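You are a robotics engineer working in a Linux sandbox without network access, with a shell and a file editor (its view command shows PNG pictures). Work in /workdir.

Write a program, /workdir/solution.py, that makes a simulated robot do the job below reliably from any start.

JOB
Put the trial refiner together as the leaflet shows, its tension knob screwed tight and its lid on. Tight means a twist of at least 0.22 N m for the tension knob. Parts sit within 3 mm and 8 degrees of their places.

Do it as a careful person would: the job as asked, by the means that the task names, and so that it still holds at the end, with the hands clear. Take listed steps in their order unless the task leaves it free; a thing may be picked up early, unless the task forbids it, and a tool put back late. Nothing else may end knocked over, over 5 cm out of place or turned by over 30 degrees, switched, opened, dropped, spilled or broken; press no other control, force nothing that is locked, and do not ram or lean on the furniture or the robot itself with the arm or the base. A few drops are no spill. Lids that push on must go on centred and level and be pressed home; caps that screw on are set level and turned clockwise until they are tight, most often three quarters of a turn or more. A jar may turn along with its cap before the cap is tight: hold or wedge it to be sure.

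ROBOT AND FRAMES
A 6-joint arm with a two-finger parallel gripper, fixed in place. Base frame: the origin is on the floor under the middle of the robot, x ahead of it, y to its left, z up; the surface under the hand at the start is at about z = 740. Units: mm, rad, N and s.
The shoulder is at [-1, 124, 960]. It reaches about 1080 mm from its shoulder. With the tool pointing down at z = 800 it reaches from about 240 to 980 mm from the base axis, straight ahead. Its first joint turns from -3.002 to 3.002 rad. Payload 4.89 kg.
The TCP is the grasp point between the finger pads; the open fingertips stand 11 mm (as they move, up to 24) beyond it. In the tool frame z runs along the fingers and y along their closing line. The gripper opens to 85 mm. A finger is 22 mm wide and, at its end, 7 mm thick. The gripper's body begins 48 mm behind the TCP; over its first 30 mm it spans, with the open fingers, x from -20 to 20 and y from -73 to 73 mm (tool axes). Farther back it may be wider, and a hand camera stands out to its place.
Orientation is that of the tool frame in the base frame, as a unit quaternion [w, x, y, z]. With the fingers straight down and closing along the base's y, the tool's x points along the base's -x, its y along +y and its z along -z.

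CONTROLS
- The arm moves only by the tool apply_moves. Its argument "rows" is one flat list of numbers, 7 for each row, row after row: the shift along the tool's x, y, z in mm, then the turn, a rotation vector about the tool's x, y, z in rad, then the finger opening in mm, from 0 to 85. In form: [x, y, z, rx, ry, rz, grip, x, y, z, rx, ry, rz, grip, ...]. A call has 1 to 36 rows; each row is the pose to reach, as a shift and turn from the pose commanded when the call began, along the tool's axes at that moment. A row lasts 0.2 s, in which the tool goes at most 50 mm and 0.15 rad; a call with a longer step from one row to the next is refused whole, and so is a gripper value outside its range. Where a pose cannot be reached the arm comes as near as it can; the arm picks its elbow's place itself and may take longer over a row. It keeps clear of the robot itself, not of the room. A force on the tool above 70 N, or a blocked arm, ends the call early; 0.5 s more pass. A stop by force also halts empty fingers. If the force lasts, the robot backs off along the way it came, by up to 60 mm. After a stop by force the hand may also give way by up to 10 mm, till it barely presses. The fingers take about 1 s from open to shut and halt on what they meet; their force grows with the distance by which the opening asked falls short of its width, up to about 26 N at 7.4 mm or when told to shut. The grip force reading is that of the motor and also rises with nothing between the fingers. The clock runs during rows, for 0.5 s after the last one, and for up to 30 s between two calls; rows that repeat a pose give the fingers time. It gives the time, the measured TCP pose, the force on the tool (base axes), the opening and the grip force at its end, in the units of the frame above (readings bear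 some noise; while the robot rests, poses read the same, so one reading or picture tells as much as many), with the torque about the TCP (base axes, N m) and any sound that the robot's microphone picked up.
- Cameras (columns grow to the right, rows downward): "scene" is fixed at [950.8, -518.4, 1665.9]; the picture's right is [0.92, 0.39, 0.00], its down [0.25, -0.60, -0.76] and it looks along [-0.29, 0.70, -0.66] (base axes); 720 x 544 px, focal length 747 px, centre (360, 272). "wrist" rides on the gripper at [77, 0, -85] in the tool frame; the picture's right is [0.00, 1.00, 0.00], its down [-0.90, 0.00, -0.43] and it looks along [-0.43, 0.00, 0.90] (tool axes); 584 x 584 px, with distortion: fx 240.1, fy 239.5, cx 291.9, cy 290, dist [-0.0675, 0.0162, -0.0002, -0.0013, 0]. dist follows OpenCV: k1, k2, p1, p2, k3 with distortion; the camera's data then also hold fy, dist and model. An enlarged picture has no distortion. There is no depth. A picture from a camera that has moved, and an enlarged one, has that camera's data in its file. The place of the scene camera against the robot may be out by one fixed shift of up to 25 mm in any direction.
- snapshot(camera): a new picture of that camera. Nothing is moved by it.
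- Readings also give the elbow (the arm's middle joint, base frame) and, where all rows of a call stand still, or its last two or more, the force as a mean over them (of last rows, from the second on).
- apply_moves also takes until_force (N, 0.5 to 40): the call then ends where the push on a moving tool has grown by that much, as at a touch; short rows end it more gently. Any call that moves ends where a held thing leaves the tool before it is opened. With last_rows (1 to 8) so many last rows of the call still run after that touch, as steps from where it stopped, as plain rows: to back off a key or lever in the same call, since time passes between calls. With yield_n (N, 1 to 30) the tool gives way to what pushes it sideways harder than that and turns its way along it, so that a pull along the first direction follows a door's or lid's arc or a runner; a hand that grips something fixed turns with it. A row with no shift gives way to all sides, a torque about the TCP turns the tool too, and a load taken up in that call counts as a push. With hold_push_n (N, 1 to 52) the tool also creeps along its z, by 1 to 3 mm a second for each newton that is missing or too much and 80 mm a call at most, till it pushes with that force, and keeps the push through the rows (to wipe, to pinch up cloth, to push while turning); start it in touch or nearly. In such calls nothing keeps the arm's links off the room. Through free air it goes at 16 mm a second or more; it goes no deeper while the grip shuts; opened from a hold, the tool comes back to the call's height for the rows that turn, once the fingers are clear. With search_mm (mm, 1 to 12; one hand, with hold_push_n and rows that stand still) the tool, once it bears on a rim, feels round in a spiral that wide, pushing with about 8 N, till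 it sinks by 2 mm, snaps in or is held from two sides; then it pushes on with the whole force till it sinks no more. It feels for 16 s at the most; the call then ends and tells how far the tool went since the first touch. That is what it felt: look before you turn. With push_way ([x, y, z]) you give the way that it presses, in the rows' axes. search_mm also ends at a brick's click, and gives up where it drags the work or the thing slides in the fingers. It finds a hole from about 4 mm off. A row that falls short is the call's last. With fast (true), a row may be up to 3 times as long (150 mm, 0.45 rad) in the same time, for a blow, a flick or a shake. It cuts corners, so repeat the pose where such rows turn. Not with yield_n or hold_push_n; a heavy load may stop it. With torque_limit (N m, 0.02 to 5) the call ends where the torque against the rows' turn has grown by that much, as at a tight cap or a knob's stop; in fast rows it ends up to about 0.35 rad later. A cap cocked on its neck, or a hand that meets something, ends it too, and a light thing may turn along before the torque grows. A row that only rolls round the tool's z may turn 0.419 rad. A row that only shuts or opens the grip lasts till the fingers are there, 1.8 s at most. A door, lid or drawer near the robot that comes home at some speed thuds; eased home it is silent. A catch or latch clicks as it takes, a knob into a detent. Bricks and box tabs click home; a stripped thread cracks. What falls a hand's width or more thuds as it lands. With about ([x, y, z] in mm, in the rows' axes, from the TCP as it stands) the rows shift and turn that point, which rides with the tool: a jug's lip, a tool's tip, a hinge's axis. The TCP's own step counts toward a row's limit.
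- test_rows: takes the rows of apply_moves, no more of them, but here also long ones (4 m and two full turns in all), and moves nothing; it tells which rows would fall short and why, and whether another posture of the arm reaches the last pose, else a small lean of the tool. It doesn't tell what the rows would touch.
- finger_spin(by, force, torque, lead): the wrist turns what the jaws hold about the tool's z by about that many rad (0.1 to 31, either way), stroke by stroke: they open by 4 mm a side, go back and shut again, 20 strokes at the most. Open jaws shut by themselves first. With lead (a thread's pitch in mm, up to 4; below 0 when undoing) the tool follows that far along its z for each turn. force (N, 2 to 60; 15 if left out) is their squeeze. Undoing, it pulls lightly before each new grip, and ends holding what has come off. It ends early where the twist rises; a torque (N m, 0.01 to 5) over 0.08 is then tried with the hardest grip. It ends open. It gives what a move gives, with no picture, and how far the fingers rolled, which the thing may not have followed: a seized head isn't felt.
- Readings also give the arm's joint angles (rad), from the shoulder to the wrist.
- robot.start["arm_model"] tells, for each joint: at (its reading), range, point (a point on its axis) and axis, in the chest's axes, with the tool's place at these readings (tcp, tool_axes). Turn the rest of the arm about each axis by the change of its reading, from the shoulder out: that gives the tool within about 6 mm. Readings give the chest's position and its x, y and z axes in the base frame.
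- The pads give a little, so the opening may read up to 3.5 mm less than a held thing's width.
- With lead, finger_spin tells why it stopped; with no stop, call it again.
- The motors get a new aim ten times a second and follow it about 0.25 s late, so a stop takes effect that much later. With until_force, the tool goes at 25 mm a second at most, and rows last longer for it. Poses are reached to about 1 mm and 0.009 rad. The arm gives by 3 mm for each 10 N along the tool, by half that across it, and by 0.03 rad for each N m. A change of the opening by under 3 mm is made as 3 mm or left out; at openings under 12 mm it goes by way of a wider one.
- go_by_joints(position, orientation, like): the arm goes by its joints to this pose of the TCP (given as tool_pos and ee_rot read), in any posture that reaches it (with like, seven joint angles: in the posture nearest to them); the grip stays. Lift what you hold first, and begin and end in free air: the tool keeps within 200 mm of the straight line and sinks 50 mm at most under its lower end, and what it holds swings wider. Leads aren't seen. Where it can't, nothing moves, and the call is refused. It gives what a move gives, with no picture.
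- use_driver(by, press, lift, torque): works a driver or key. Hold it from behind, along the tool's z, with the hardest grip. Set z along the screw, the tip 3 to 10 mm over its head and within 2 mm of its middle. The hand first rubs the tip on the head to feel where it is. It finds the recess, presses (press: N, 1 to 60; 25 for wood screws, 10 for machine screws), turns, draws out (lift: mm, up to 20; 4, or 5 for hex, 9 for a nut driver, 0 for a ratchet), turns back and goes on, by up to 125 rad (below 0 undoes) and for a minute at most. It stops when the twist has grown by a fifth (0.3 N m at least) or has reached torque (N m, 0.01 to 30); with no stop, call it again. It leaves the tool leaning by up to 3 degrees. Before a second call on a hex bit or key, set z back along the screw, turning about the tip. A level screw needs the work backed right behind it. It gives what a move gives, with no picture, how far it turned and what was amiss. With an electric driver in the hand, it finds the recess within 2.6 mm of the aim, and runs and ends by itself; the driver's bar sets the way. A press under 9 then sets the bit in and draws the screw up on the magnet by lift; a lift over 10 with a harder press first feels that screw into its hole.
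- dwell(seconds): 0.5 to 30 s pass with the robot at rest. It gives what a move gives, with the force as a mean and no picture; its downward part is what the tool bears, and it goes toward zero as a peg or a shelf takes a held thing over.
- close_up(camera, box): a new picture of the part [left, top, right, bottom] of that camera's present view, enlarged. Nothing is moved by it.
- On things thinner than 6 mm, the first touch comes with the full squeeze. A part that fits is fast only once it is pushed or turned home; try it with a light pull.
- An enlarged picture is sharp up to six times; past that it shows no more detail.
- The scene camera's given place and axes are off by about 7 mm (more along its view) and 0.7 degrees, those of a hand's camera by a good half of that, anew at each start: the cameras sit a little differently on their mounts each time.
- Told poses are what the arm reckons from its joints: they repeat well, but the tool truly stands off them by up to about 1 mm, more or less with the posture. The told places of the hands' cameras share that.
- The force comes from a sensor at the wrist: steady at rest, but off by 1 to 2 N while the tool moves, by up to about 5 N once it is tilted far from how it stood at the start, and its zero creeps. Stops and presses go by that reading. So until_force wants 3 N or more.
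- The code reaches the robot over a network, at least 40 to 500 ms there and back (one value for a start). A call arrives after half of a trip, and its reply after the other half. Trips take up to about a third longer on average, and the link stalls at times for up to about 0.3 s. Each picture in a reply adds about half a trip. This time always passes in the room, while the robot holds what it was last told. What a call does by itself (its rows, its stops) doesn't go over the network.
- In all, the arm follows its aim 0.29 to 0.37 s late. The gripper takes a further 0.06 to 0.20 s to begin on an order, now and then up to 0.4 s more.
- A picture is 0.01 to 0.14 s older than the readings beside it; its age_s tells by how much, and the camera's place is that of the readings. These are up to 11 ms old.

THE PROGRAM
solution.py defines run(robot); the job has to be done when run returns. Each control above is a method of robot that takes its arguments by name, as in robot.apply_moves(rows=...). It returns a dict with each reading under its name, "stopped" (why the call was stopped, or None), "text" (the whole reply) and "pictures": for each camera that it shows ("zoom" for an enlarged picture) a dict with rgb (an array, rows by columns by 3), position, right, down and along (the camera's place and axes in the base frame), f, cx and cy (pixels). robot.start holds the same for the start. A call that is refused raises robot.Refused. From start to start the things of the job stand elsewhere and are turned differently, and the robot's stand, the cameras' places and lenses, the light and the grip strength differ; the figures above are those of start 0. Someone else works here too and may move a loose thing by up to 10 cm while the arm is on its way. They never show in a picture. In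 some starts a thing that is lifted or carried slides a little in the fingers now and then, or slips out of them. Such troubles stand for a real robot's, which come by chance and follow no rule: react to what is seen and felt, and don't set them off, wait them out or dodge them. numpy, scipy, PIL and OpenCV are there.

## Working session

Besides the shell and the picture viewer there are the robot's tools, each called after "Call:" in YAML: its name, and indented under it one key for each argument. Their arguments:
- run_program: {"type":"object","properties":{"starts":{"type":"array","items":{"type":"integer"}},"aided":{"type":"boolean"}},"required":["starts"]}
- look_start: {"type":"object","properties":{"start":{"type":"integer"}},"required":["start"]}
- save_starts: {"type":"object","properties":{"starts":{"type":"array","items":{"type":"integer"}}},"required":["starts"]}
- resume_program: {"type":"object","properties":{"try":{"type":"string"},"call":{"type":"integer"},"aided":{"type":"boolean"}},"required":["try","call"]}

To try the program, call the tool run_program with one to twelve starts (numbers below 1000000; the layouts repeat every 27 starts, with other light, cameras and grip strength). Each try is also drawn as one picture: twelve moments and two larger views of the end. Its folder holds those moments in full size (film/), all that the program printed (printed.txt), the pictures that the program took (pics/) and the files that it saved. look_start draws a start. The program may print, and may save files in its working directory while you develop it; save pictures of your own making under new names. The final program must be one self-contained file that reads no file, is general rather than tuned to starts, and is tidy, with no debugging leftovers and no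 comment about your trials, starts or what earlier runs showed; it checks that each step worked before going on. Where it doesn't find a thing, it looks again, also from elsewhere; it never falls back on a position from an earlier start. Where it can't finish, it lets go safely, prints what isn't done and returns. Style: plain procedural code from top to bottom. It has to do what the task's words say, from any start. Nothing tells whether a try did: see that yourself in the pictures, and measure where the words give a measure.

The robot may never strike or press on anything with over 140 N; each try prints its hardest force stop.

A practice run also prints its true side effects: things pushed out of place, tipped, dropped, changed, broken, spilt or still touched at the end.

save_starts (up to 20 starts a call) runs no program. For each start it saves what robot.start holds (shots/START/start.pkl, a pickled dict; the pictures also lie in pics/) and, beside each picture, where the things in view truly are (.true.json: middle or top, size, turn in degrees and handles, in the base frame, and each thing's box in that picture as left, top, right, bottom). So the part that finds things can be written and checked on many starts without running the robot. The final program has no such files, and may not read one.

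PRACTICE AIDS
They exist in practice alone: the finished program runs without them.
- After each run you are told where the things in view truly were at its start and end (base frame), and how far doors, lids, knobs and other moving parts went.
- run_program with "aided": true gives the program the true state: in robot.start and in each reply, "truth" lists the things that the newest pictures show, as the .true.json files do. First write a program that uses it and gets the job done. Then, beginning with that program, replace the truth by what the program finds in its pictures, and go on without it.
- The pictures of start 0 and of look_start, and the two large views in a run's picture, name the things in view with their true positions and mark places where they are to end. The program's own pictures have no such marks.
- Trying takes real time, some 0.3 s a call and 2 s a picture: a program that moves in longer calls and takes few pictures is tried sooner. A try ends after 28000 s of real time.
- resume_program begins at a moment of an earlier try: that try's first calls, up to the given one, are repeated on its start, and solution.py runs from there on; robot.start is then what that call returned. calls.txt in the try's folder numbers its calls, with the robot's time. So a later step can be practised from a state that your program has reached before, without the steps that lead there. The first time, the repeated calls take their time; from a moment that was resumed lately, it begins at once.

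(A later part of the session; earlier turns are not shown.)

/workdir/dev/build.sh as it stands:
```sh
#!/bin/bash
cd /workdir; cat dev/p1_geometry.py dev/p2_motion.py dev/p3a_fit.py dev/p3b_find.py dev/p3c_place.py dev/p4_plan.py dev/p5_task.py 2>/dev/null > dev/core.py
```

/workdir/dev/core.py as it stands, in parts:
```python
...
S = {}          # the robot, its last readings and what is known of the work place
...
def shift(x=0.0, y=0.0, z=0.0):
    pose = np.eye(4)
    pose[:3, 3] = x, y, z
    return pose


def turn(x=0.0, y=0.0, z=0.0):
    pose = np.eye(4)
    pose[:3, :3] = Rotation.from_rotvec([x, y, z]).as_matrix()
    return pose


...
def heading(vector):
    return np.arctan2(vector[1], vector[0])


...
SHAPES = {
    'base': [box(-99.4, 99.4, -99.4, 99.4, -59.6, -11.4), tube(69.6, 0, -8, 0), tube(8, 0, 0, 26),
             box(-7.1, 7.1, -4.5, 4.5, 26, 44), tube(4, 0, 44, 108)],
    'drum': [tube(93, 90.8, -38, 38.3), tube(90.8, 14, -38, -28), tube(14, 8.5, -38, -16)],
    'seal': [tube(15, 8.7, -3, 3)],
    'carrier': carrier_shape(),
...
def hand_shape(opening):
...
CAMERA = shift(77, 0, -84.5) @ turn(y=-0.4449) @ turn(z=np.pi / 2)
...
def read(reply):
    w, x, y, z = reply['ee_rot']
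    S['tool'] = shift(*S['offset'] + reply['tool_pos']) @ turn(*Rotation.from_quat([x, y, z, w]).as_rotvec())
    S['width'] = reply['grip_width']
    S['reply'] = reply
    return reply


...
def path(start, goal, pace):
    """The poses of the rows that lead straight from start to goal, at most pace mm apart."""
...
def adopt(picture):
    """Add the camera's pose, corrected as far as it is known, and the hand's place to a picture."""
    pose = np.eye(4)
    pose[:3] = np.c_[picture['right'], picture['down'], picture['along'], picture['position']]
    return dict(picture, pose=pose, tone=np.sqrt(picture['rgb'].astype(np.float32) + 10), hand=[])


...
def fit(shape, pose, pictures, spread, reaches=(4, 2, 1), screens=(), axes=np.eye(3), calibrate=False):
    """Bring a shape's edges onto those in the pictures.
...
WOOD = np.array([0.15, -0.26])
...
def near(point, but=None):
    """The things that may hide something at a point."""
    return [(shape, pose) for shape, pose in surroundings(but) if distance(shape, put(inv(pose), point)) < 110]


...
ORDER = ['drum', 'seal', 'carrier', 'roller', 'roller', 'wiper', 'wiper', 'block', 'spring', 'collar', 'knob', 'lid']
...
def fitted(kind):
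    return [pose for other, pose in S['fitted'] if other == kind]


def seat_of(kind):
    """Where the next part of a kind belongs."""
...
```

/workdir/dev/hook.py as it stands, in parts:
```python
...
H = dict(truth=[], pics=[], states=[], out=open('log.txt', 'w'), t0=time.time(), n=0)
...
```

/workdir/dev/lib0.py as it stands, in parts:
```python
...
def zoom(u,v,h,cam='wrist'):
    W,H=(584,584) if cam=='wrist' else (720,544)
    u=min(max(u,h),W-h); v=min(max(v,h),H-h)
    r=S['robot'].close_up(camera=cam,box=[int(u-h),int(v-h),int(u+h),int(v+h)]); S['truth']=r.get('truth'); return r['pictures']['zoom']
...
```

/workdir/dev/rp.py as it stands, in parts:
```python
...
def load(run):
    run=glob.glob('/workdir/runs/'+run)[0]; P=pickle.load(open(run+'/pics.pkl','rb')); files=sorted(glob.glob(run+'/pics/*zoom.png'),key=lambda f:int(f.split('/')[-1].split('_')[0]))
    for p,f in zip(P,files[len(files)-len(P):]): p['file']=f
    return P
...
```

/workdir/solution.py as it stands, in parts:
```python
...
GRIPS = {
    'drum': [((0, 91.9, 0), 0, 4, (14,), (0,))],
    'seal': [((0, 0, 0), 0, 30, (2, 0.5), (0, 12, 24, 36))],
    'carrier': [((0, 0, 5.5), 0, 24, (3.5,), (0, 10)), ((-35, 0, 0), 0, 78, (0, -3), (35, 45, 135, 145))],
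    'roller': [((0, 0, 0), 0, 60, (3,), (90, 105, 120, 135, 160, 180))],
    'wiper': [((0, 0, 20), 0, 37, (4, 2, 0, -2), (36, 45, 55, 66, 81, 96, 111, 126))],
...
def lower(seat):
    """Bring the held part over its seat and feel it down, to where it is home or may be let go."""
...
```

View /workdir/dev/askew.png

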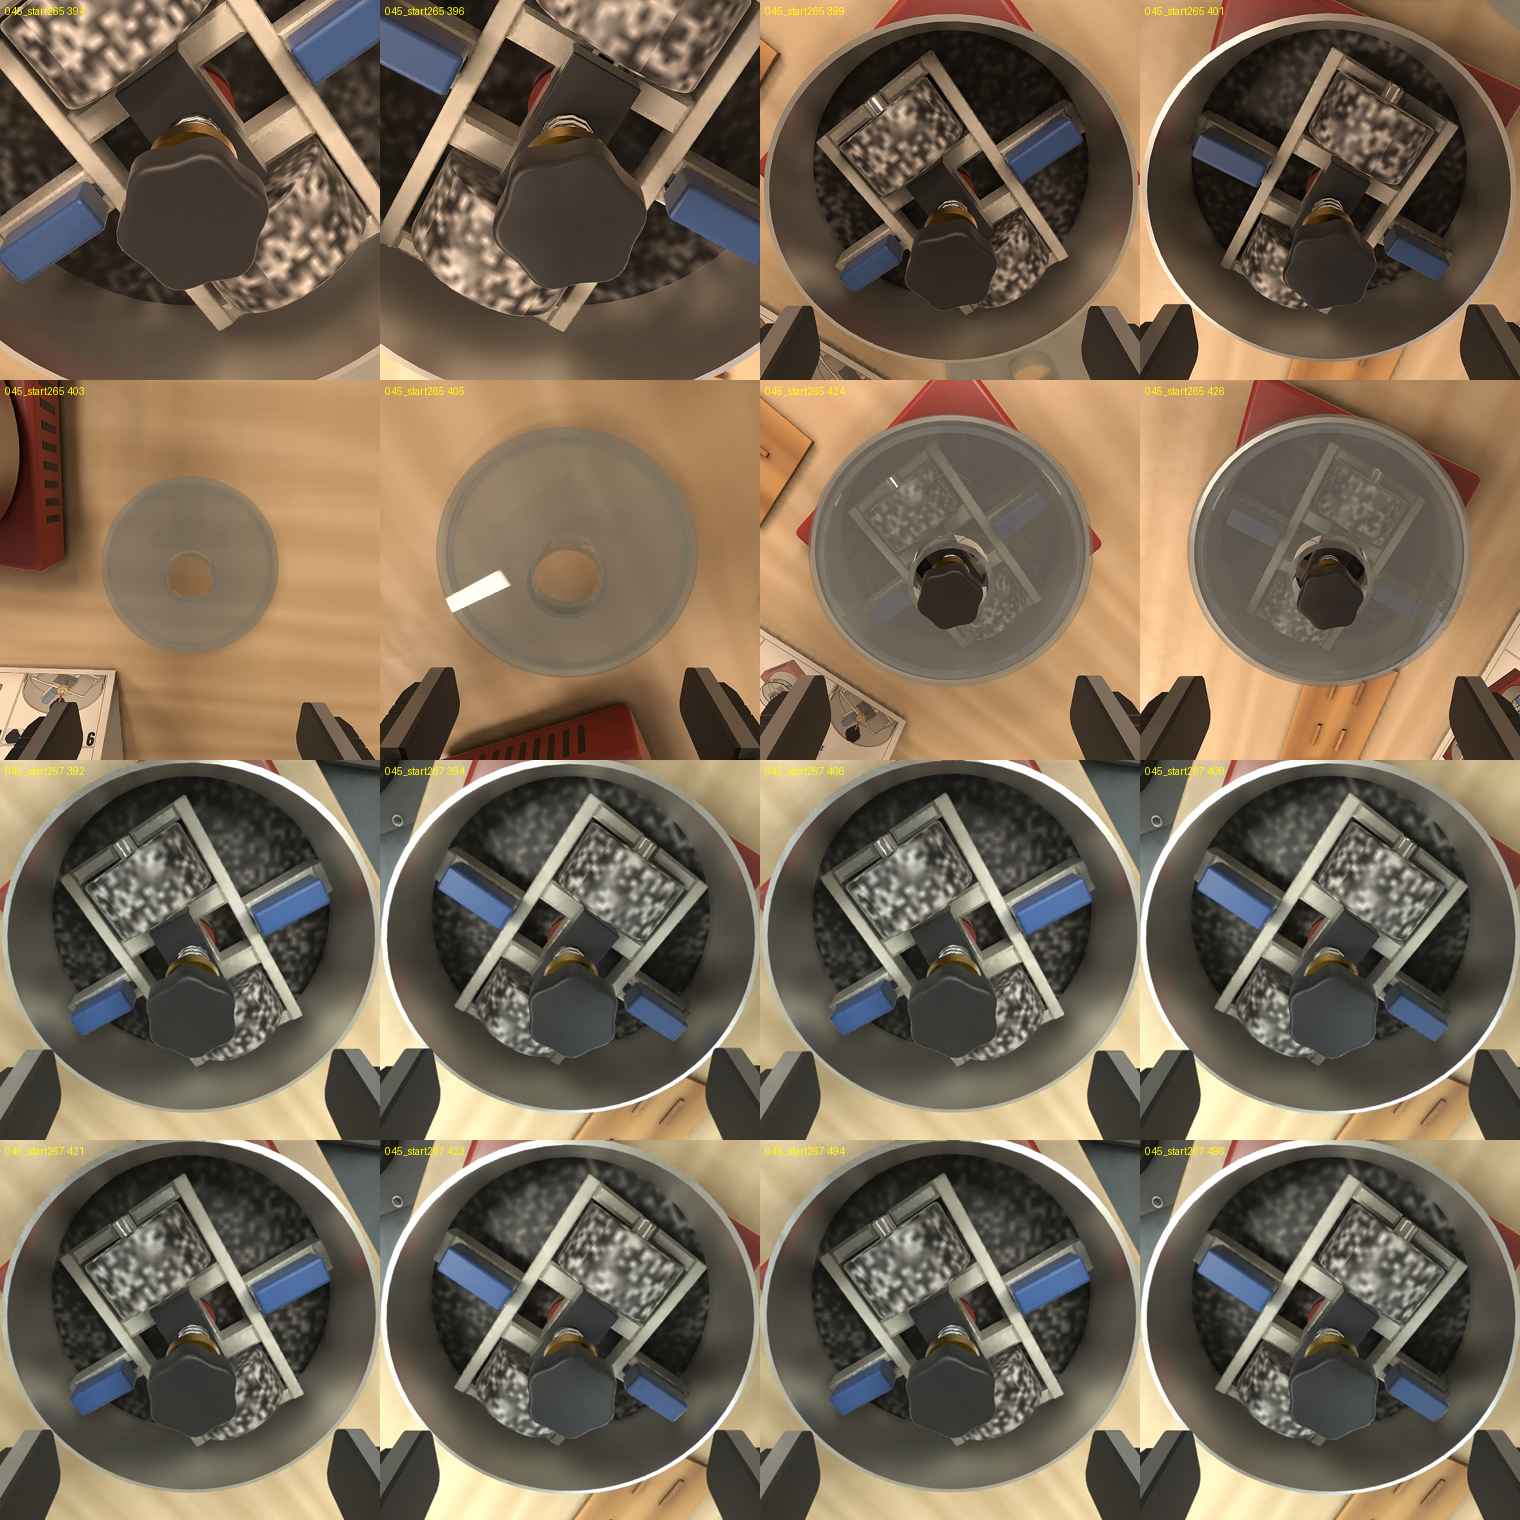

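View /workdir/dev/drop275.png

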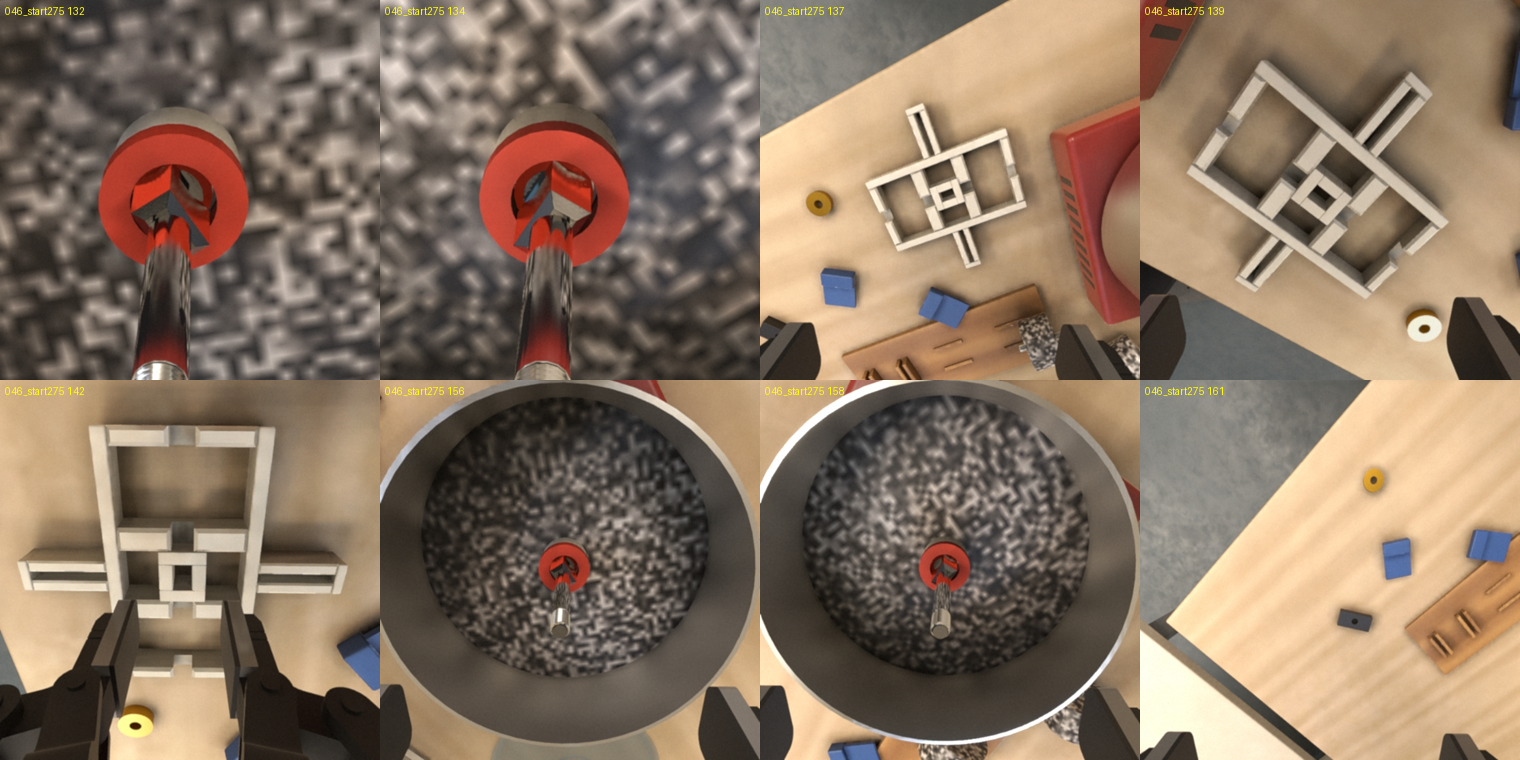

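View /workdir/runs/046_start275/film/08_285s.png

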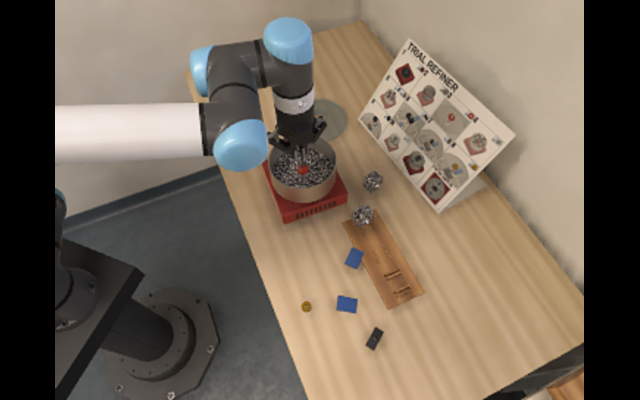

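```bash
cd /workdir; for d in runs/043_*; do echo "== $d"; awk '/twist/{f=1} f' $d/log.txt | grep -E "follow|twist|stop" | cut -c1-170 | head -9; done
cat > dev/cl.py <<'EOF'
# offline replay of clean runs: calibrates the mount against the true base
import sys; sys.path.insert(0,'/workdir/dev')
from rp import *
import json
BASE={250:(869,8,95),251:(483,-384,-45),252:(516,526,-39),253:(407,464,-44),254:(328,-481,45),255:(589,490,-54),256:(606,524,-48),257:(449,484,38),258:(643,468,133),259:(415,-508,-128),260:(518,-601,-139),261:(675,91,-93),
262:(488,539,-53),263:(531,-456,134),264:(516,552,-45),265:(591,441,-51),266:(426,-515,-54),267:(376,441,135),268:(509,549,-53),269:(484,343,-48),270:(613,510,135),271:(418,-414,-44),272:(552,-422,-127),273:(672,-372,-135),274:(759,-75,-97),276:(509,460,-44)}
def pic(f):
    j=json.load(open(f[:-4]+'.json')); j['rgb']=cv2.imread(f)[:,:,::-1].copy(); p=adopt(j); tool=p['pose']@inv(CAMERA)
    return dict(p,pose=p['pose']@S['mount'],wood=WOOD,hand=[(hand_shape(85)[5:],tool)],tool=tool,file=f)
def setup(s):
    run=sorted(glob.glob('/workdir/runs/04[456]_start%d'%s))[0]; files=sorted(glob.glob(run+'/pics/*zoom.png'))
    x,y,a=BASE[s]; S.update(mount=np.eye(4),table=740.,held=None,fixtures=[],loose=[],disturbed=set())
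    P=[pic(f) for f in files[:7]]; b=shift(x,y,810)@turn(z=np.radians(a))
    b,sup=fit(SHAPES['base'],b,P,[5,5,0.001,0.003,0.003,0.02],(8,5,3,2,1,1),calibrate=True)
    S['base']=shift(*b[:3,3])@turn(z=heading(b[:,0])); S['fitted']=[]
    for k in ORDER[:-1]: S['fitted'].append((k,shift(z=-8*(k=='knob'))@seat_of(k)))
    calls=[l.split() for l in open(run+'/calls.txt') if l[0].isdigit()]; names=[c[-1] for c in calls]
    last=max(i for i,n in enumerate(names) if n=='finger_spin'); k=sum(n=='close_up' for n in names[:last])
    return files[k+2:-6]      # the pictures taken to square the carrier
EOF
cat > dev/t_sq.py <<'EOF'
from cl import *
for s in (265,267,250):
    F=setup(s); sq=S['base']@shift(z=37); scr=near(sq[:3,3],fitted('carrier')[0]); print(s,len(F),[f[-12:-9] for f in F])
    for i in sorted({0,len(F)-2}):
        P=[pic(f) for f in F[i:i+2]]
        out=[]
        for yaw in np.arange(-0.2,0.11,0.05):
            seen,sup=fit(SHAPES['carrier'],sq@turn(z=yaw),P,[0.4,0.4,0.3,0.02,0.01,0.05],(3,2,1,0.7),scr,sq[:3,:3])
            out.append('%.2f>%.1f(%.2f)'%(yaw,np.degrees(heading((inv(sq)@seen)[:,0])),sup))
        print('  ',i,*out)
EOF
cd dev; python3 t_sq.py
```

```text
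== runs/043_start230
 347 1003    stop finger_spin the twist at the wrist rose to the torque asked for [448.3, 484.8, 947.1] [-0.3, 0.6, -0.8] 48.0
 357 1042   twist 0.42
 367 1064   follow -6.0 err [ 0.2 -0.9 -0.1] dyaw -0 tilt 0/0 er base 38 carrier 32 on knob 137
 380 1095   follow -2.8 err [ 0.  -0.8 -0.1] dyaw -0 tilt 0/0 er base 38 carrier 35 on knob 139
 393 1126   follow -0.2 err [ 0.1 -0.7 -0.1] dyaw -0 tilt 0/0 er base 38 carrier 38 on knob 142
 409 1162    stop apply_moves stopped in row 24: guard [448.3, 483.7, 913.9] [0.2, 0.4, 0.0] 53.2
 430 1213 CHECK twist 0.23 base 38 rier 37 knob 141
 432 1215 CHECK twist 0.34 base 38 rier 36 knob 140
 434 1217 CHECK twist 0.36 base 38 rier 35 knob 138
== runs/043_start233
 338  965    stop finger_spin the twist at the wrist rose to the torque asked for [518.3, -601.2, 947.9] [0.2, 0.0, -0.6] 47.9
 351  999   twist 0.48
 361 1020   follow -5.3 err [ 0.2 -0.2 -0.1] dyaw -0 tilt 0/0 er base -139 carrier 35 on knob -105
 366 1032    stop apply_moves stopped in row 8: guard [450.5, -595.1, 874.9] [0.4, -0.3, -0.5] 0.0
 375 1051   follow -3.3 err [ 0.2 -0.1 -0.1] dyaw -0 tilt 0/0 er base -139 carrier 37 on knob -103
 389 1083   follow -0.1 err [ 0.5 -0.1 -0.1] dyaw -0 tilt 0/0 er base -139 carrier 40 on knob -100
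 405 1115    stop apply_moves stopped in row 24: guard [518.4, -600.8, 917.8] [0.2, -0.7, 0.8] 53.5
 406 1121    stop apply_moves stopped in row 8: it sank and bears again, or is held from two sides [518.7, -601.2, 914.2] [-0.3, -0.2, 1.1] 53.5
 427 1172 CHECK twist 0.31 base -139 rier 39 knob -102
== runs/043_start235
 425 1162    stop finger_spin the twist at the wrist rose to the torque asked for [488.9, 538.8, 946.4] [-0.3, -0.6, 0.2] 47.9
 437 1194   twist 0.45
 447 1215   follow -5.1 err [ 0.5  0.1 -0.3] dyaw -1 tilt 0/0 er base -53 carrier 122 on knob -13
 460 1246   follow -2.2 err [ 0.5  0.1 -0.3] dyaw -1 tilt 0/0 er base -53 carrier 125 on knob -10
 473 1276   follow 0.0 err [ 0.4 -0.  -0.3] dyaw -1 tilt 0/0 er base -53 carrier 127 on knob -8
 484 1300    stop apply_moves stopped in row 7: the held thing left the tool [383.5, 804.7, 993.8] [-0.4, -0.3, 0.2] 31.3
 504 1341    stop apply_moves stopped in row 24: guard [487.7, 539.1, 914.4] [-0.3, -0.2, 0.9] 52.7
 525 1390 CHECK twist 0.27 base -53 rier 126 knob -9
 527 1392 CHECK twist 0.30 base -53 rier 125 knob -11
== runs/043_start236
 335  967    stop finger_spin the twist at the wrist rose to the torque asked for [531.6, -456.0, 947.1] [-0.6, 0.4, 0.0] 48.0
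 348 1000   twist 0.42
 358 1022   follow -4.8 err [ 0.  -0.5 -0.1] dyaw 0 tilt 0/0 er base 134 carrier -51 on knob -127
 371 1053   follow -0.8 err [ 1.1  0.5 -0.1] dyaw 0 tilt 0/0 er base 134 carrier -47 on knob -124
 387 1086    stop apply_moves stopped in row 24: guard [531.8, -457.1, 914.1] [-0.3, -0.3, 0.4] 54.0
 408 1135 CHECK twist 0.42 base 134 rier -47 knob -124
 410 1137 CHECK twist 0.24 base 134 rier -48 knob -125
 412 1138 CHECK twist 0.28 base 134 rier -49 knob -127
 414 1140 CHECK twist 0.37 base 134 rier -50 knob -128
== runs/043_start238
 324  974    stop finger_spin the twist at the wrist rose to the torque asked for [590.6, 439.9, 946.6] [-0.3, 0.1, -0.4] 48.0
 339 1012   twist 0.45
 349 1036   follow -5.7 err [ 0.1 -0.3 -2.4] dyaw -0 tilt 0/0 er base -51 carrier 123 on knob 136
 363 1069   follow -3.3 err [ 0.  -0.  -2.4] dyaw -1 tilt 0/0 er base -51 carrier 126 on knob 138
 377 1103   follow -1.3 err [ 0.3 -0.1 -2.4] dyaw -1 tilt 0/0 er base -51 carrier 128 on knob 140
 391 1136   follow -0.3 err [ 0.3 -0.  -2.4] dyaw -1 tilt 0/0 er base -51 carrier 129 on knob 140
 407 1171    stop apply_moves stopped in row 24: guard [589.2, 440.0, 914.1] [-1.3, -0.1, 0.4] 54.0
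 428 1223 CHECK twist 0.38 base -51 rier 128 knob 139
 430 1225 CHECK twist 0.35 base -51 rier 127 knob 137
== runs/043_start240
 315  900    stop finger_spin the twist at the wrist rose to the torque asked for [376.9, 440.5, 948.8] [1.0, -0.6, -0.5] 48.0
 332  940   twist 0.44
 342  962   follow -7.2 err [ 0.4  1.4 -0.4] dyaw 0 tilt 0/0 er base 135 carrier 127 on knob -111
 356  994   follow -3.7 err [ 0.3  1.6 -0.4] dyaw -0 tilt 0/0 er base 135 carrier 131 on knob -107
 361 1006    stop apply_moves stopped in row 6: guard [375.0, 373.9, 875.5] [0.1, -1.7, -0.4] 0.0
 370 1025   follow -3.5 err [ 0.2  1.6 -0.4] dyaw -0 tilt 0/0 er base 135 carrier 131 on knob -107
 375 1036    stop apply_moves stopped in row 7: guard [374.9, 374.6, 875.8] [0.3, -0.8, -0.1] 0.0
 384 1055   follow -3.1 err [ 0.3  1.6 -0.4] dyaw 0 tilt 0/0 er base 135 carrier 131 on knob -107
 398 1087   follow -1.0 err [ 0.4  0.9 -0.4] dyaw 0 tilt 0/0 er base 135 carrier 133 on knob -105
== runs/043_start241
 375  981    stop finger_spin the twist at the wrist rose to the torque asked for [509.9, 548.7, 946.8] [-2.0, -0.4, -0.2] 48.0
 389 1014   twist 0.45
 399 1034   follow -4.8 err [-0.2  0.4 -0.3] dyaw 0 tilt 0/0 er base -53 carrier -58 on knob -19
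 413 1065   follow -1.4 err [-0.4  0.1 -0.3] dyaw 1 tilt 0/0 er base -53 carrier -55 on knob -15
 427 1096   follow 0.6 err [ 0.5  0.2 -0.3] dyaw 1 tilt 0/0 er base -53 carrier -53 on knob -14
 456 1152    stop apply_moves stopped in row 24: guard [505.0, 545.5, 913.5] [-2.8, 1.2, 1.4] 52.5
 477 1200 CHECK twist 0.37 base -53 rier -53 knob -15
 479 1201 CHECK twist 0.36 base -53 rier -54 knob -17
 481 1202 CHECK twist 0.31 base -53 rier -55 knob -18
== runs/043_start245
 401 1096    stop finger_spin the twist at the wrist rose to the torque asked for [551.6, -421.6, 946.8] [-0.7, 0.3, 0.1] 48.1
 417 1132   twist 0.43
 427 1154   follow -7.2 err [-1.1  0.9 -0.5] dyaw -0 tilt 0/0 er base -127 carrier -134 on knob 175
 441 1185   follow -3.5 err [-0.8  0.8 -0.5] dyaw -1 tilt 0/0 er base -127 carrier -130 on knob 179
 446 1196    stop apply_moves stopped in row 8: guard [486.4, -431.5, 874.6] [-0.6, 0.6, 0.1] 0.0
 455 1215   follow -2.0 err [-0.9  0.8 -0.5] dyaw -0 tilt 0/0 er base -127 carrier -129 on knob -180
 469 1246   follow 0.0 err [-0.6  0.6 -0.5] dyaw -0 tilt 0/0 er base -127 carrier -127 on knob -178
 485 1278    stop apply_moves stopped in row 24: guard [552.2, -422.0, 914.7] [-0.7, 0.9, -0.1] 52.1
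 506 1326 CHECK twist 0.29 base -127 rier -128 knob -179
265 2 ['399', '401']
   0 -0.20>-7.4(0.75) -0.15>-7.4(0.75) -0.10>-7.4(0.76) -0.05>-7.4(0.78) -0.00>-1.7(0.25) 0.05>1.1(0.19) 0.10>5.1(0.17)
267 16 ['392', '394', '406', '408', '421', '423', '435', '437', '450', '452', '464', '467', '479', '481', '494', '496']
   0 -0.20>-11.1(0.20) -0.15>-6.4(0.67) -0.10>-6.4(0.67) -0.05>-6.4(0.67) -0.00>-0.7(0.27) 0.05>0.6(0.23) 0.10>3.8(0.20)
   14 -0.20>-10.1(0.24) -0.15>-6.1(0.66) -0.10>-6.1(0.66) -0.05>-6.1(0.67) -0.00>-0.5(0.26) 0.05>0.7(0.22) 0.10>3.9(0.19)
250 16 ['390', '392', '404', '406', '419', '421', '433', '435', '448', '450', '462', '465', '477', '479', '491', '494']
   0 -0.20>-11.6(0.23) -0.15>-6.5(0.76) -0.10>-6.5(0.76) -0.05>-6.5(0.76) -0.00>-0.8(0.23) 0.05>0.6(0.20) 0.10>4.6(0.17)
   14 -0.20>-9.7(0.15) -0.15>-6.2(0.25) -0.10>-5.9(0.24) -0.05>-0.3(0.83) -0.00>-0.3(0.84) 0.05>-0.2(0.84) 0.10>4.8(0.23)
```

```bash
cd /workdir; grep -n "finger_spin" runs/045_start267/calls.txt; sed -n 322,374p runs/045_start267/calls.txt | tr '\n' ';' | sed 's/apply_moves/m/g'
cat > dev/mkcl.py <<'EOF'
# mkcl.py START N 'code' : resume test for a clean run after the knob; state is rebuilt from its pictures
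import sys,pickle,base64,subprocess
subprocess.run('/workdir/dev/build.sh')
from cl import *
s,n,code=int(sys.argv[1]),int(sys.argv[2]),sys.argv[3]
setup(s); S.update(grip=85.0,wood=WOOD,twist=0.45,missed=np.eye(4),put_back=False,spots=[],doubts=[],failed=[])
body='\n'.join('    '+l for l in code.split('\n'))
open('/workdir/solution.py','w').write(open('/workdir/dev/core.py').read()+'''
import pickle, base64
def run(robot):
    S.update(pickle.loads(base64.b64decode(%r)), robot=robot); H['n'] = %d
    robot.start['pictures']['wrist'] = dict(f=240.1, cx=291.9, cy=290., dist=[-0.0675]) | robot.start['pictures'].get('wrist', {})
    S['offset'] = np.zeros(3); read(robot.start); S['grip'] = min(85.0, S['width'])
    S['offset'] = (adopt(robot.close_up(camera='wrist', box=[200, 200, 400, 400])['pictures']['zoom'])['pose'] @ inv(CAMERA))[:3, 3] - robot.start['tool_pos']
    read(robot.start); S['aim'] = S['tool']
%s
'''%(base64.b64encode(pickle.dumps(dict(S))),n,body)+open('/workdir/dev/hook.py').read())
EOF
```

```text
313:313 779.3 s finger_spin
314:314 835.5 s finger_spin
315:315 891.5 s finger_spin
316:316 908.0 s finger_spin
322 916.3 s m;323 917.4 s m;324 918.6 s m;325 919.7 s m;326 920.9 s m;327 922.0 s m;328 923.2 s m;329 924.3 s m;330 925.5 s m;331 926.6 s m;332 927.8 s m;333 928.9 s m;334 930.9 s m;335 932.6 s m;336 936.0 s m;337 938.2 s m;338 938.3 s close_up;339 942.6 s m;340 942.8 s close_up;341 948.5 s m;342 948.6 s close_up;343 953.0 s m;344 953.1 s close_up;345 957.6 s m;346 959.4 s m;347 960.9 s m;348 964.5 s m;349 966.6 s m;350 968.0 s m;351 969.9 s m;352 971.2 s m;353 975.6 s m;354 976.9 s m;355 979.5 s m;356 979.6 s close_up;357 984.0 s m;358 984.1 s close_up;359 988.7 s m;360 990.4 s m;361 991.9 s m;362 995.5 s m;363 998.0 s m;364 999.5 s m;365 1001.5 s m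;366 1002.9 s m;367 1007.2 s m;368 1008.5 s m;369 1011.3 s m;370 1011.4 s close_up;371 1015.8 s m;372 1015.9 s close_up;373 1020.5 s m;374 1022.2 s m;
```

```bash
cd /workdir/dev; python3 mkcl.py 267 340 '
global send
_send = send
def send(poses, **o):
    r = _send(poses, **o); b = inv(S["base"])
    note("    send", len(poses), o, "goal", (b @ poses[-1])[:3, 3], "at", (b @ S["tool"])[:3, 3], "F", S["reply"]["ft_force"], "T", S["reply"]["torque"], "w", S["width"])
    if H["n"] > 385: raise Trouble("enough")
    return r
k = [kind for kind, _ in S["fitted"]].index("carrier"); S["fitted"][k] = "carrier", S["fitted"][k][1] @ turn(z=-0.05)
try: square_carrier()
except Trouble: pass
'
```

```text
(no output)
```

Call:
resume_program:
  try: "045_start267"
  call: 340
  aided: true

```text
start 267: the program ran to its end; ended at 1047 s after 47 calls; force stops 0; side effects: none; picture: runs/047_start267/film.png
truly, at the start (base frame, mm): trial refiner base middle [376.0, 441.0, 829.0], turned 135.0 degrees; refiner drum middle [202.0, 614.0, 778.0], turned -47.0 degrees; spindle seal middle [34.0, 743.0, 743.0], turned -123.0 degrees; stone carrier middle [545.0, 310.0, 749.0], turned -125.0 degrees; granite roller middle [454.0, 636.0, 770.0], turned 87.0 degrees; drum wiper middle [641.0, 206.0, 746.0], turned -90.0 degrees; granite roller middle [867.0, 328.0, 770.0], turned 123.0 degrees; drum wiper middle [681.0, 121.0, 746.0], turned -97.0 degrees; pressure block middle [695.0, 529.0, 747.0], turned -51.0 degrees; tension spring middle [123.0, 863.0, 753.0], turned 140.0 degrees; spring collar middle [630.0, 73.0, 744.0], turned 22.0 degrees; drum lid middle [321.0, 834.0, 754.0], turned 138.0 degrees; tension knob middle [-10.0, 779.0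, 755.0], turned 18.0 degrees
truly, at the end (base frame, mm): trial refiner base middle [376.0, 441.0, 829.0], turned 135.0 degrees; refiner drum middle [377.0, 440.0, 848.0], turned -78.0 degrees; spindle seal middle [377.0, 441.0, 835.0], turned -165.0 degrees; stone carrier middle [376.0, 441.0, 847.0], turned 132.0 degrees; granite roller middle [407.0, 408.0, 850.0], turned -49.0 degrees; drum wiper middle [334.0, 402.0, 848.0], turned -48.0 degrees; granite roller middle [346.0, 475.0, 850.0], turned -50.0 degrees; drum wiper middle [421.0, 482.0, 848.0], turned -48.0 degrees; pressure block middle [376.0, 442.0, 862.0], turned -50.0 degrees; tension spring middle [376.0, 440.0, 882.0], turned 105.0 degrees; spring collar middle [376.0, 441.0, 899.0], turned 59.0 degrees; drum lid middle [321.0, 834.0, 754.0], turned 138.0 degrees; tension knob middle [376.0, 441.0, 918.0], turned -105.0 degrees; draining board middle [672.0, 403.0, 752.0], turned -45.0 degrees
```

```bash
cd /workdir
cut -c1-220 runs/047_start267/log.txt
```

```text
 342  947     send 17 {} goal [  0.   0. 167.] at [ -0.6  -0.5 167. ] F [0.3, 0.4, -0.4] T [-0.08, 0.03, -0.01] w 84.6
 343  949     send 4 {} goal [ -0.1  -0.1 167. ] at [ -0.6  -0.5 167. ] F [0.5, 0.5, -0.6] T [-0.09, 0.07, 0.0] w 84.6
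 345  953     send 17 {} goal [  0.   0. 167.] at [ -0.   -0.3 167.1] F [-0.1, 0.2, -0.9] T [-0.04, -0.02, -0.01] w 84.6
 346  953   follow -6.5 err [-0.1 -0.4 -0. ] dyaw -0 tilt 0/0 er base 135 carrier 128 on knob -109
 347  958     send 4 {} goal [ -0.   -0.1 167. ] at [  0.   -0.3 167.1] F [-0.2, -0.1, -0.5] T [0.0, -0.04, -0.02] w 0.0
 348  960     send 4 {} goal [-47.   55.1 160.5] at [-46.7  54.8 160. ] F [-0.1, 0.9, -0.7] T [-0.13, -0.01, -0.01] w 0.0
 349  961     send 4 {} goal [-47.   55.1 115.5] at [-47.1  55.  115.1] F [0.1, 0.4, 0.3] T [-0.06, 0.0, -0.01] w 0.0
 350  965     send 14 {'until_force': 4} goal [-47.   55.1  65.5] at [-47.1  55.1  64.9] F [-0.5, 0.1, -0.4] T [-0.03, -0.07, -0.01] w 0.0
 351  965    stop apply_moves stopped in row 8: guard [375.7, 375.1, 878.9] [1.3, 4.3, 8.5] 0.0
 351  967     send 10 {'until_force': 15} goal [-47.   43.5  65.5] at [-46.7  46.7  69. ] F [1.3, 4.3, 8.5] T [0.12, -0.17, 0.02] w 0.0
 352  968     send 3 {} goal [-47.   55.1  65.5] at [-47.1  57.5  65.3] F [0.5, -0.5, -0.2] T [0.06, 0.08, -0.02] w 0.0
 353  970     send 6 {} goal [-47.   55.1 115.5] at [-46.9  56.  115.6] F [-0.1, 0.6, -0.8] T [-0.1, -0.02, -0.02] w 0.0
 354  972     send 2 {} goal [-47.   55.3 160.5] at [-46.5  56.3 160.8] F [0.1, 0.2, -0.5] T [-0.04, 0.0, -0.03] w 0.0
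 355  976     send 18 {} goal [  0.   0. 167.] at [  0.3   0.2 167.2] F [-0.6, 0.0, -0.2] T [-0.01, -0.1, -0.02] w 0.0
 356  978     send 3 {} goal [  0.   0. 167.] at [  0.2   0.3 167.2] F [-0.1, -0.2, -0.1] T [0.02, -0.03, -0.02] w 0.0
 357  980     send 4 {} goal [  0.1   0.1 167.1] at [  0.2   0.3 167.2] F [-0.3, -0.3, -0.2] T [0.03, -0.06, -0.02] w 85.0
 359  985     send 17 {} goal [  0.   0. 167.] at [  0.2   0.1 167.4] F [-0.6, -0.2, -0.5] T [0.02, -0.09, -0.01] w 85.0
 360  985   follow -4.5 err [ 0.  -0.1 -0. ] dyaw -0 tilt 0/0 er base 135 carrier 130 on knob -107
 361  990     send 4 {} goal [  0.1   0.  167.1] at [  0.2   0.1 167.4] F [-0.2, 0.3, -0.4] T [-0.05, -0.04, -0.02] w 0.0
 362  991     send 4 {} goal [-47.   53.  160.5] at [-47.2  52.8 159.8] F [-0.2, 0.0, -0.5] T [-0.01, -0.03, 0.0] w 0.0
 363  993     send 4 {} goal [-47.   53.  115.5] at [-46.7  53.3 115.5] F [-0.5, 0.8, -0.2] T [-0.12, -0.07, 0.0] w 0.0
 364  996     send 14 {'until_force': 4} goal [-47.   53.   65.5] at [-46.9  52.4  64.9] F [-0.1, 0.1, -0.2] T [-0.04, -0.01, 0.01] w 0.0
 365  996    stop apply_moves stopped in row 6: guard [374.5, 373.0, 874.7] [-0.9, 0.6, -0.7] 0.0
 365  998     send 10 {'until_force': 15} goal [-47.   41.   65.5] at [-47.4  48.9  64.8] F [-0.9, 0.6, -0.7] T [-0.1, -0.13, -0.01] w 0.0
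 366  999     send 2 {} goal [-47.   53.   65.5] at [-46.9  52.8  65.2] F [0.0, 0.1, 0.1] T [-0.02, 0.0, -0.02] w 0.0
 367 1001     send 6 {} goal [-47.   53.  115.5] at [-47.   52.9 115.5] F [-0.1, -0.2, -0.2] T [0.03, -0.02, -0.02] w 0.0
 368 1003     send 2 {} goal [-47.   53.  160.5] at [-46.8  53.4 161. ] F [0.0, -0.1, -0.5] T [0.01, 0.0, -0.01] w 0.0
 369 1007     send 18 {} goal [  0.   0. 167.] at [ -0.2  -0.1 167.6] F [0.6, 0.3, -0.9] T [-0.05, 0.07, -0.02] w 0.0
 370 1008     send 3 {} goal [  0.   0. 167.] at [ -0.2  -0.  167.4] F [0.3, 0.1, -0.5] T [-0.03, 0.03, -0.02] w 0.0
 371 1011     send 4 {} goal [ -0.   -0.  167.1] at [ -0.2  -0.  167.4] F [0.2, 0.0, -0.5] T [-0.02, 0.02, -0.01] w 85.0
 373 1016     send 17 {} goal [  0.   0. 167.] at [  0.1   0.  167.4] F [-0.3, 0.2, -0.9] T [-0.04, -0.05, -0.02] w 85.0
 374 1016   follow -4.0 err [-0. -0. -0.] dyaw 0 tilt 0/0 er base 135 carrier 130 on knob -106
 375 1020     send 4 {} goal [  0.    0.  167.1] at [  0.1   0.1 167.3] F [-0.5, 0.3, -0.5] T [-0.04, -0.06, -0.01] w 0.0
 376 1022     send 4 {} goal [-47.   52.6 160.5] at [-47.4  53.  159.8] F [-0.4, 0.2, -0.7] T [-0.04, -0.05, -0.01] w 0.0
 377 1024     send 4 {} goal [-47.   52.6 115.5] at [-47.6  52.9 115.4] F [-0.4, 0.3, -0.4] T [-0.07, -0.06, 0.0] w 0.0
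 378 1027     send 14 {'until_force': 4} goal [-47.   52.6  65.5] at [-46.7  52.2  65.5] F [-0.4, 0.1, 0.1] T [-0.04, -0.05, 0.01] w 0.0
 379 1027    stop apply_moves stopped in row 10: guard [377.4, 374.0, 875.8] [-2.4, -2.8, 0.2] 0.0
 379 1030     send 10 {'until_force': 15} goal [-47.   41.   65.5] at [-48.6  46.2  65.8] F [-2.4, -2.8, 0.2] T [-0.04, -0.07, -0.05] w 0.0
 380 1031     send 3 {} goal [-47.   52.6  65.5] at [-48.   50.8  66. ] F [0.0, -0.1, -0.6] T [0.0, 0.0, -0.01] w 0.0
 381 1033     send 5 {} goal [-47.   52.6 115.5] at [-47.4  53.3 115. ] F [-0.3, 0.9, -1.0] T [-0.14, -0.05, -0.02] w 0.0
 382 1034     send 2 {} goal [-47.1  52.7 160.4] at [-47.1  53.6 159.9] F [-0.1, 0.2, -0.9] T [-0.04, -0.02, -0.02] w 0.0
 383 1039     send 18 {} goal [  0.   0. 167.] at [ -0.    0.3 166.9] F [0.2, -0.3, -0.9] T [0.02, 0.02, -0.02] w 0.0
 384 1040     send 3 {} goal [  0.   0. 167.] at [ -0.1   0.3 166.9] F [0.1, -0.3, -1.2] T [0.03, 0.01, -0.01] w 0.0
 385 1043     send 4 {} goal [ -0.    0.1 167. ] at [ -0.1   0.3 166.8] F [0.0, -0.2, -0.6] T [0.02, -0.01, -0.02] w 85.0
 387 1047     send 17 {} goal [  0.   0. 167.] at [  0.1   0.2 167. ] F [-0.1, 0.2, -0.3] T [-0.03, -0.04, -0.02] w 85.0
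 387 1047 end; real 1835 s, cpu 9 s
```

```bash
cd /workdir/dev; python3 mkcl.py 267 340 '
b = inv(S["base"])
def tell(tag):
    S["robot"].close_up(camera="wrist", box=[200, 200, 400, 400])
    note(tag, "at", (b @ S["tool"])[:3, 3], "F", b[:3, :3] @ S["reply"]["ft_force"], "Tz", S["reply"]["torque"][2], "w", S["width"], *["%s %d" % (t["name"][-7:], t["yaw"]) for t in H["truth"] if t["name"][-4:] in ("knob", "rier", "base")])
k = [kind for kind, _ in S["fitted"]].index("carrier"); S["fitted"][k] = "carrier", S["fitted"][k][1] @ turn(z=-0.05)
square = S["base"] @ shift(z=37)
follow_carrier(close_views("carrier", square))
askew = heading((inv(square) @ fitted("carrier")[0])[:, 0])
tools = [square @ turn(z=askew) @ same @ shift(46, 0, 4 + fingertip(78)) @ DOWN @ h for same in symmetries("carrier") for h in (np.eye(4), turn(z=np.pi))]
note("room", [(round(room_for(t, 85, surroundings()), 1), round(roll_of(t), 1), reachable(t)) for t in tools])
tool = handiest(tools)
travel(shift(z=50) @ tool)
note("down", move(tool, pace=4, rest=1, until_force=4)); tell("open")
set_grip(0); tell("shut")
for a in np.arange(1, 7) * 0.025:
    send([square @ turn(z=a) @ inv(square) @ tool] * 3); tell("turn %.1f" % np.degrees(a))
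set_grip(85); tell("open")
go(shift(z=50) @ S["aim"], pace=10)
follow_carrier(close_views("carrier", square))
'
```

```text
(no output)
```

Call:
resume_program:
  try: "045_start267"
  call: 340
  aided: true

```text
start 267: the program ran to its end; ended at 989 s after 32 calls; force stops 0; side effects: none; picture: runs/048_start267/film.png
truly, at the start (base frame, mm): trial refiner base middle [376.0, 441.0, 829.0], turned 135.0 degrees; refiner drum middle [202.0, 614.0, 778.0], turned -47.0 degrees; spindle seal middle [34.0, 743.0, 743.0], turned -123.0 degrees; stone carrier middle [545.0, 310.0, 749.0], turned -125.0 degrees; granite roller middle [454.0, 636.0, 770.0], turned 87.0 degrees; drum wiper middle [641.0, 206.0, 746.0], turned -90.0 degrees; granite roller middle [867.0, 328.0, 770.0], turned 123.0 degrees; drum wiper middle [681.0, 121.0, 746.0], turned -97.0 degrees; pressure block middle [695.0, 529.0, 747.0], turned -51.0 degrees; tension spring middle [123.0, 863.0, 753.0], turned 140.0 degrees; spring collar middle [630.0, 73.0, 744.0], turned 22.0 degrees; drum lid middle [321.0, 834.0, 754.0], turned 138.0 degrees; tension knob middle [-10.0, 779.0, 755.0], turned 18.0 degrees
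truly, at the end (base frame, mm): trial refiner base middle [376.0, 441.0, 829.0], turned 135.0 degrees; refiner drum middle [377.0, 440.0, 848.0], turned -78.0 degrees; spindle seal middle [377.0, 441.0, 835.0], turned -161.0 degrees; stone carrier middle [376.0, 441.0, 847.0], turned 137.0 degrees; granite roller middle [409.0, 410.0, 850.0], turned -45.0 degrees; drum wiper middle [336.0, 399.0, 848.0], turned -45.0 degrees; granite roller middle [343.0, 472.0, 850.0], turned -45.0 degrees; drum wiper middle [418.0, 484.0, 848.0], turned -44.0 degrees; pressure block middle [376.0, 442.0, 862.0], turned -46.0 degrees; tension spring middle [376.0, 440.0, 882.0], turned 110.0 degrees; spring collar middle [376.0, 441.0, 899.0], turned 63.0 degrees; drum lid middle [321.0, 834.0, 754.0], turned 138.0 degrees; tension knob middle [376.0, 441.0, 918.0], turned -102.0 degrees; draining board middle [672.0, 403.0, 752.0], turned -45.0 degrees
```

```bash
cd /workdir; cut -c1-220 runs/048_start267/log.txt
```

```text
 346  953   follow -6.5 err [ 0.  -0.3 -0. ] dyaw -0 tilt 0/0 er base 135 carrier 128 on knob -109
 346  953 room [(np.float64(3.3), np.float64(-1.4), np.True_), (np.float64(3.3), np.float64(1.7), np.True_), (np.float64(3.3), np.float64(1.5), np.True_), (np.float64(3.3), np.float64(-1.6), np.True_)]
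 350  966 down None
 351  966 open at [46.  -5.7 53.5] F [ 0.1 -0.4 -0.4] Tz -0.01 w 84.6 er base 135 carrier 128 on knob -109
 353  968 shut at [46.2 -5.5 54.8] F [0.1 0.5 2.3] Tz 0.01 w 78.0 er base 135 carrier 128 on knob -109
 355  970 turn 1.4 at [46.2 -4.8 55. ] F [ 1.2 -2.7 -0.7] Tz -0.07 w 78.0 er base 135 carrier 129 on knob -108
 357  972 turn 2.9 at [46.3 -3.5 54.8] F [ 1.5 -2.9  1.3] Tz -0.2 w 78.0 er base 135 carrier 131 on knob -107
 359  973 turn 4.3 at [46.3 -2.3 54.9] F [ 1.5 -2.   1.5] Tz -0.27 w 78.0 er base 135 carrier 132 on knob -105
 361  975 turn 5.7 at [46.3 -1.  54.8] F [ 1.6 -2.1  2.2] Tz -0.27 w 78.0 er base 135 carrier 134 on knob -104
 363  976 turn 7.2 at [46.3  0.3 55. ] F [ 3.8 -3.1  2.2] Tz -0.12 w 78.0 er base 135 carrier 135 on knob -103
 365  978 turn 8.6 at [46.1  1.4 55.2] F [ 3.3 -3.2  1.9] Tz -0.1 w 78.0 er base 135 carrier 136 on knob -102
 367  980 open at [46.1  1.4 55.2] F [-0.2  0.1 -0.7] Tz -0.01 w 85.0 er base 135 carrier 137 on knob -102
 372  989   follow -6.5 err [ 0.  -0.3 -0. ] dyaw -9 tilt 0/0 er base 135 carrier 137 on knob -102
 372  989 end; real 132 s, cpu 5 s
```

```bash
cd /workdir
python3 - <<'EOF'
import sys; sys.path.insert(0,'/tmp')
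exec(open('/tmp/ed.py').read())
import subprocess
print(subprocess.run('grep -ln "def follow_carrier\|def square_carrier\|^GRIPS" dev/p*.py',shell=True,capture_output=True,text=True).stdout)
EOF
cat /tmp/ed.py
python3 - <<'EOF'
import glob,re,collections
import numpy as np
slips=collections.Counter(); picks=collections.Counter(); slides=collections.defaultdict(list)
for f in sorted(glob.glob('/workdir/runs/0[2-4]*/log.txt')):
    n=int(f.split('/')[-2][:3])
    if n not in (28,29,30,31,33,34,35,36,37,43): continue
    if 'forced' in open(f).read().lower() or 'hook_drop' in open(f[:-7]+'solution.py').read(): continue
    src=open(f[:-7]+'solution.py').read()
    kind=None
    for l in open(f):
        m=re.search(r'\d+\s+\d+ (\w+) measured',l)
        if m: kind=m.group(1)
        if 'picked' in l: picks[kind]+=1
        if 'TROUBLE' in l and 'slipped' in l: slips[kind]+=1
        m=re.search(r'in hand \[([^\]]*)\] \[([^\]]*)\]',l)
        if m:
            v=np.array(m.group(1).split(),float)
            if np.linalg.norm(v)>1.5: slides[kind].append(tuple(v))
for k in picks: print(k,'picks',picks[k],'slips',slips[k],'slides',len(slides[k]),[round(v[2],1) for v in slides[k]][:14])
EOF
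```

```text
dev/p4_plan.py
dev/p5_old.py
dev/p5_task.py
dev/p5_v2.py
dev/p5_v4.py

import re
def sub(f, a, b):
    s=open('/workdir/dev/'+f).read(); assert s.count(a)==1, (f, s.count(a), a[:60]); open('/workdir/dev/'+f,'w').write(s.replace(a,b))
def between(f, a, b, new):
    s=open('/workdir/dev/'+f).read(); i=s.index(a); j=s.index(b,i) if b else len(s); open('/workdir/dev/'+f,'w').write(s[:i]+new+s[j:])
drum picks 47 slips 3 slides 21 [np.float64(1.0), np.float64(1.6), np.float64(7.7), np.float64(1.1), np.float64(0.9), np.float64(1.1), np.float64(1.1), np.float64(2.9), np.float64(6.6), np.float64(7.6), np.float64(1.5), np.float64(0.9), np.float64(0.8), np.float64(0.9)]
seal picks 49 slips 6 slides 0 []
carrier picks 51 slips 4 slides 1 [np.float64(-6.1)]
roller picks 112 slips 10 slides 4 [np.float64(5.6), np.float64(-3.4), np.float64(1.3), np.float64(-2.9)]
wiper picks 120 slips 7 slides 5 [np.float64(3.0), np.float64(6.4), np.float64(-1.8), np.float64(2.6), np.float64(1.4)]
block picks 46 slips 5 slides 1 [np.float64(4.7)]
spring picks 42 slips 1 slides 0 []
collar picks 43 slips 3 slides 0 []
knob picks 49 slips 1 slides 0 []
lid picks 51 slips 3 slides 1 [np.float64(3.7)]<stdin>:4: SyntaxWarning: invalid escape sequence '\|'
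```

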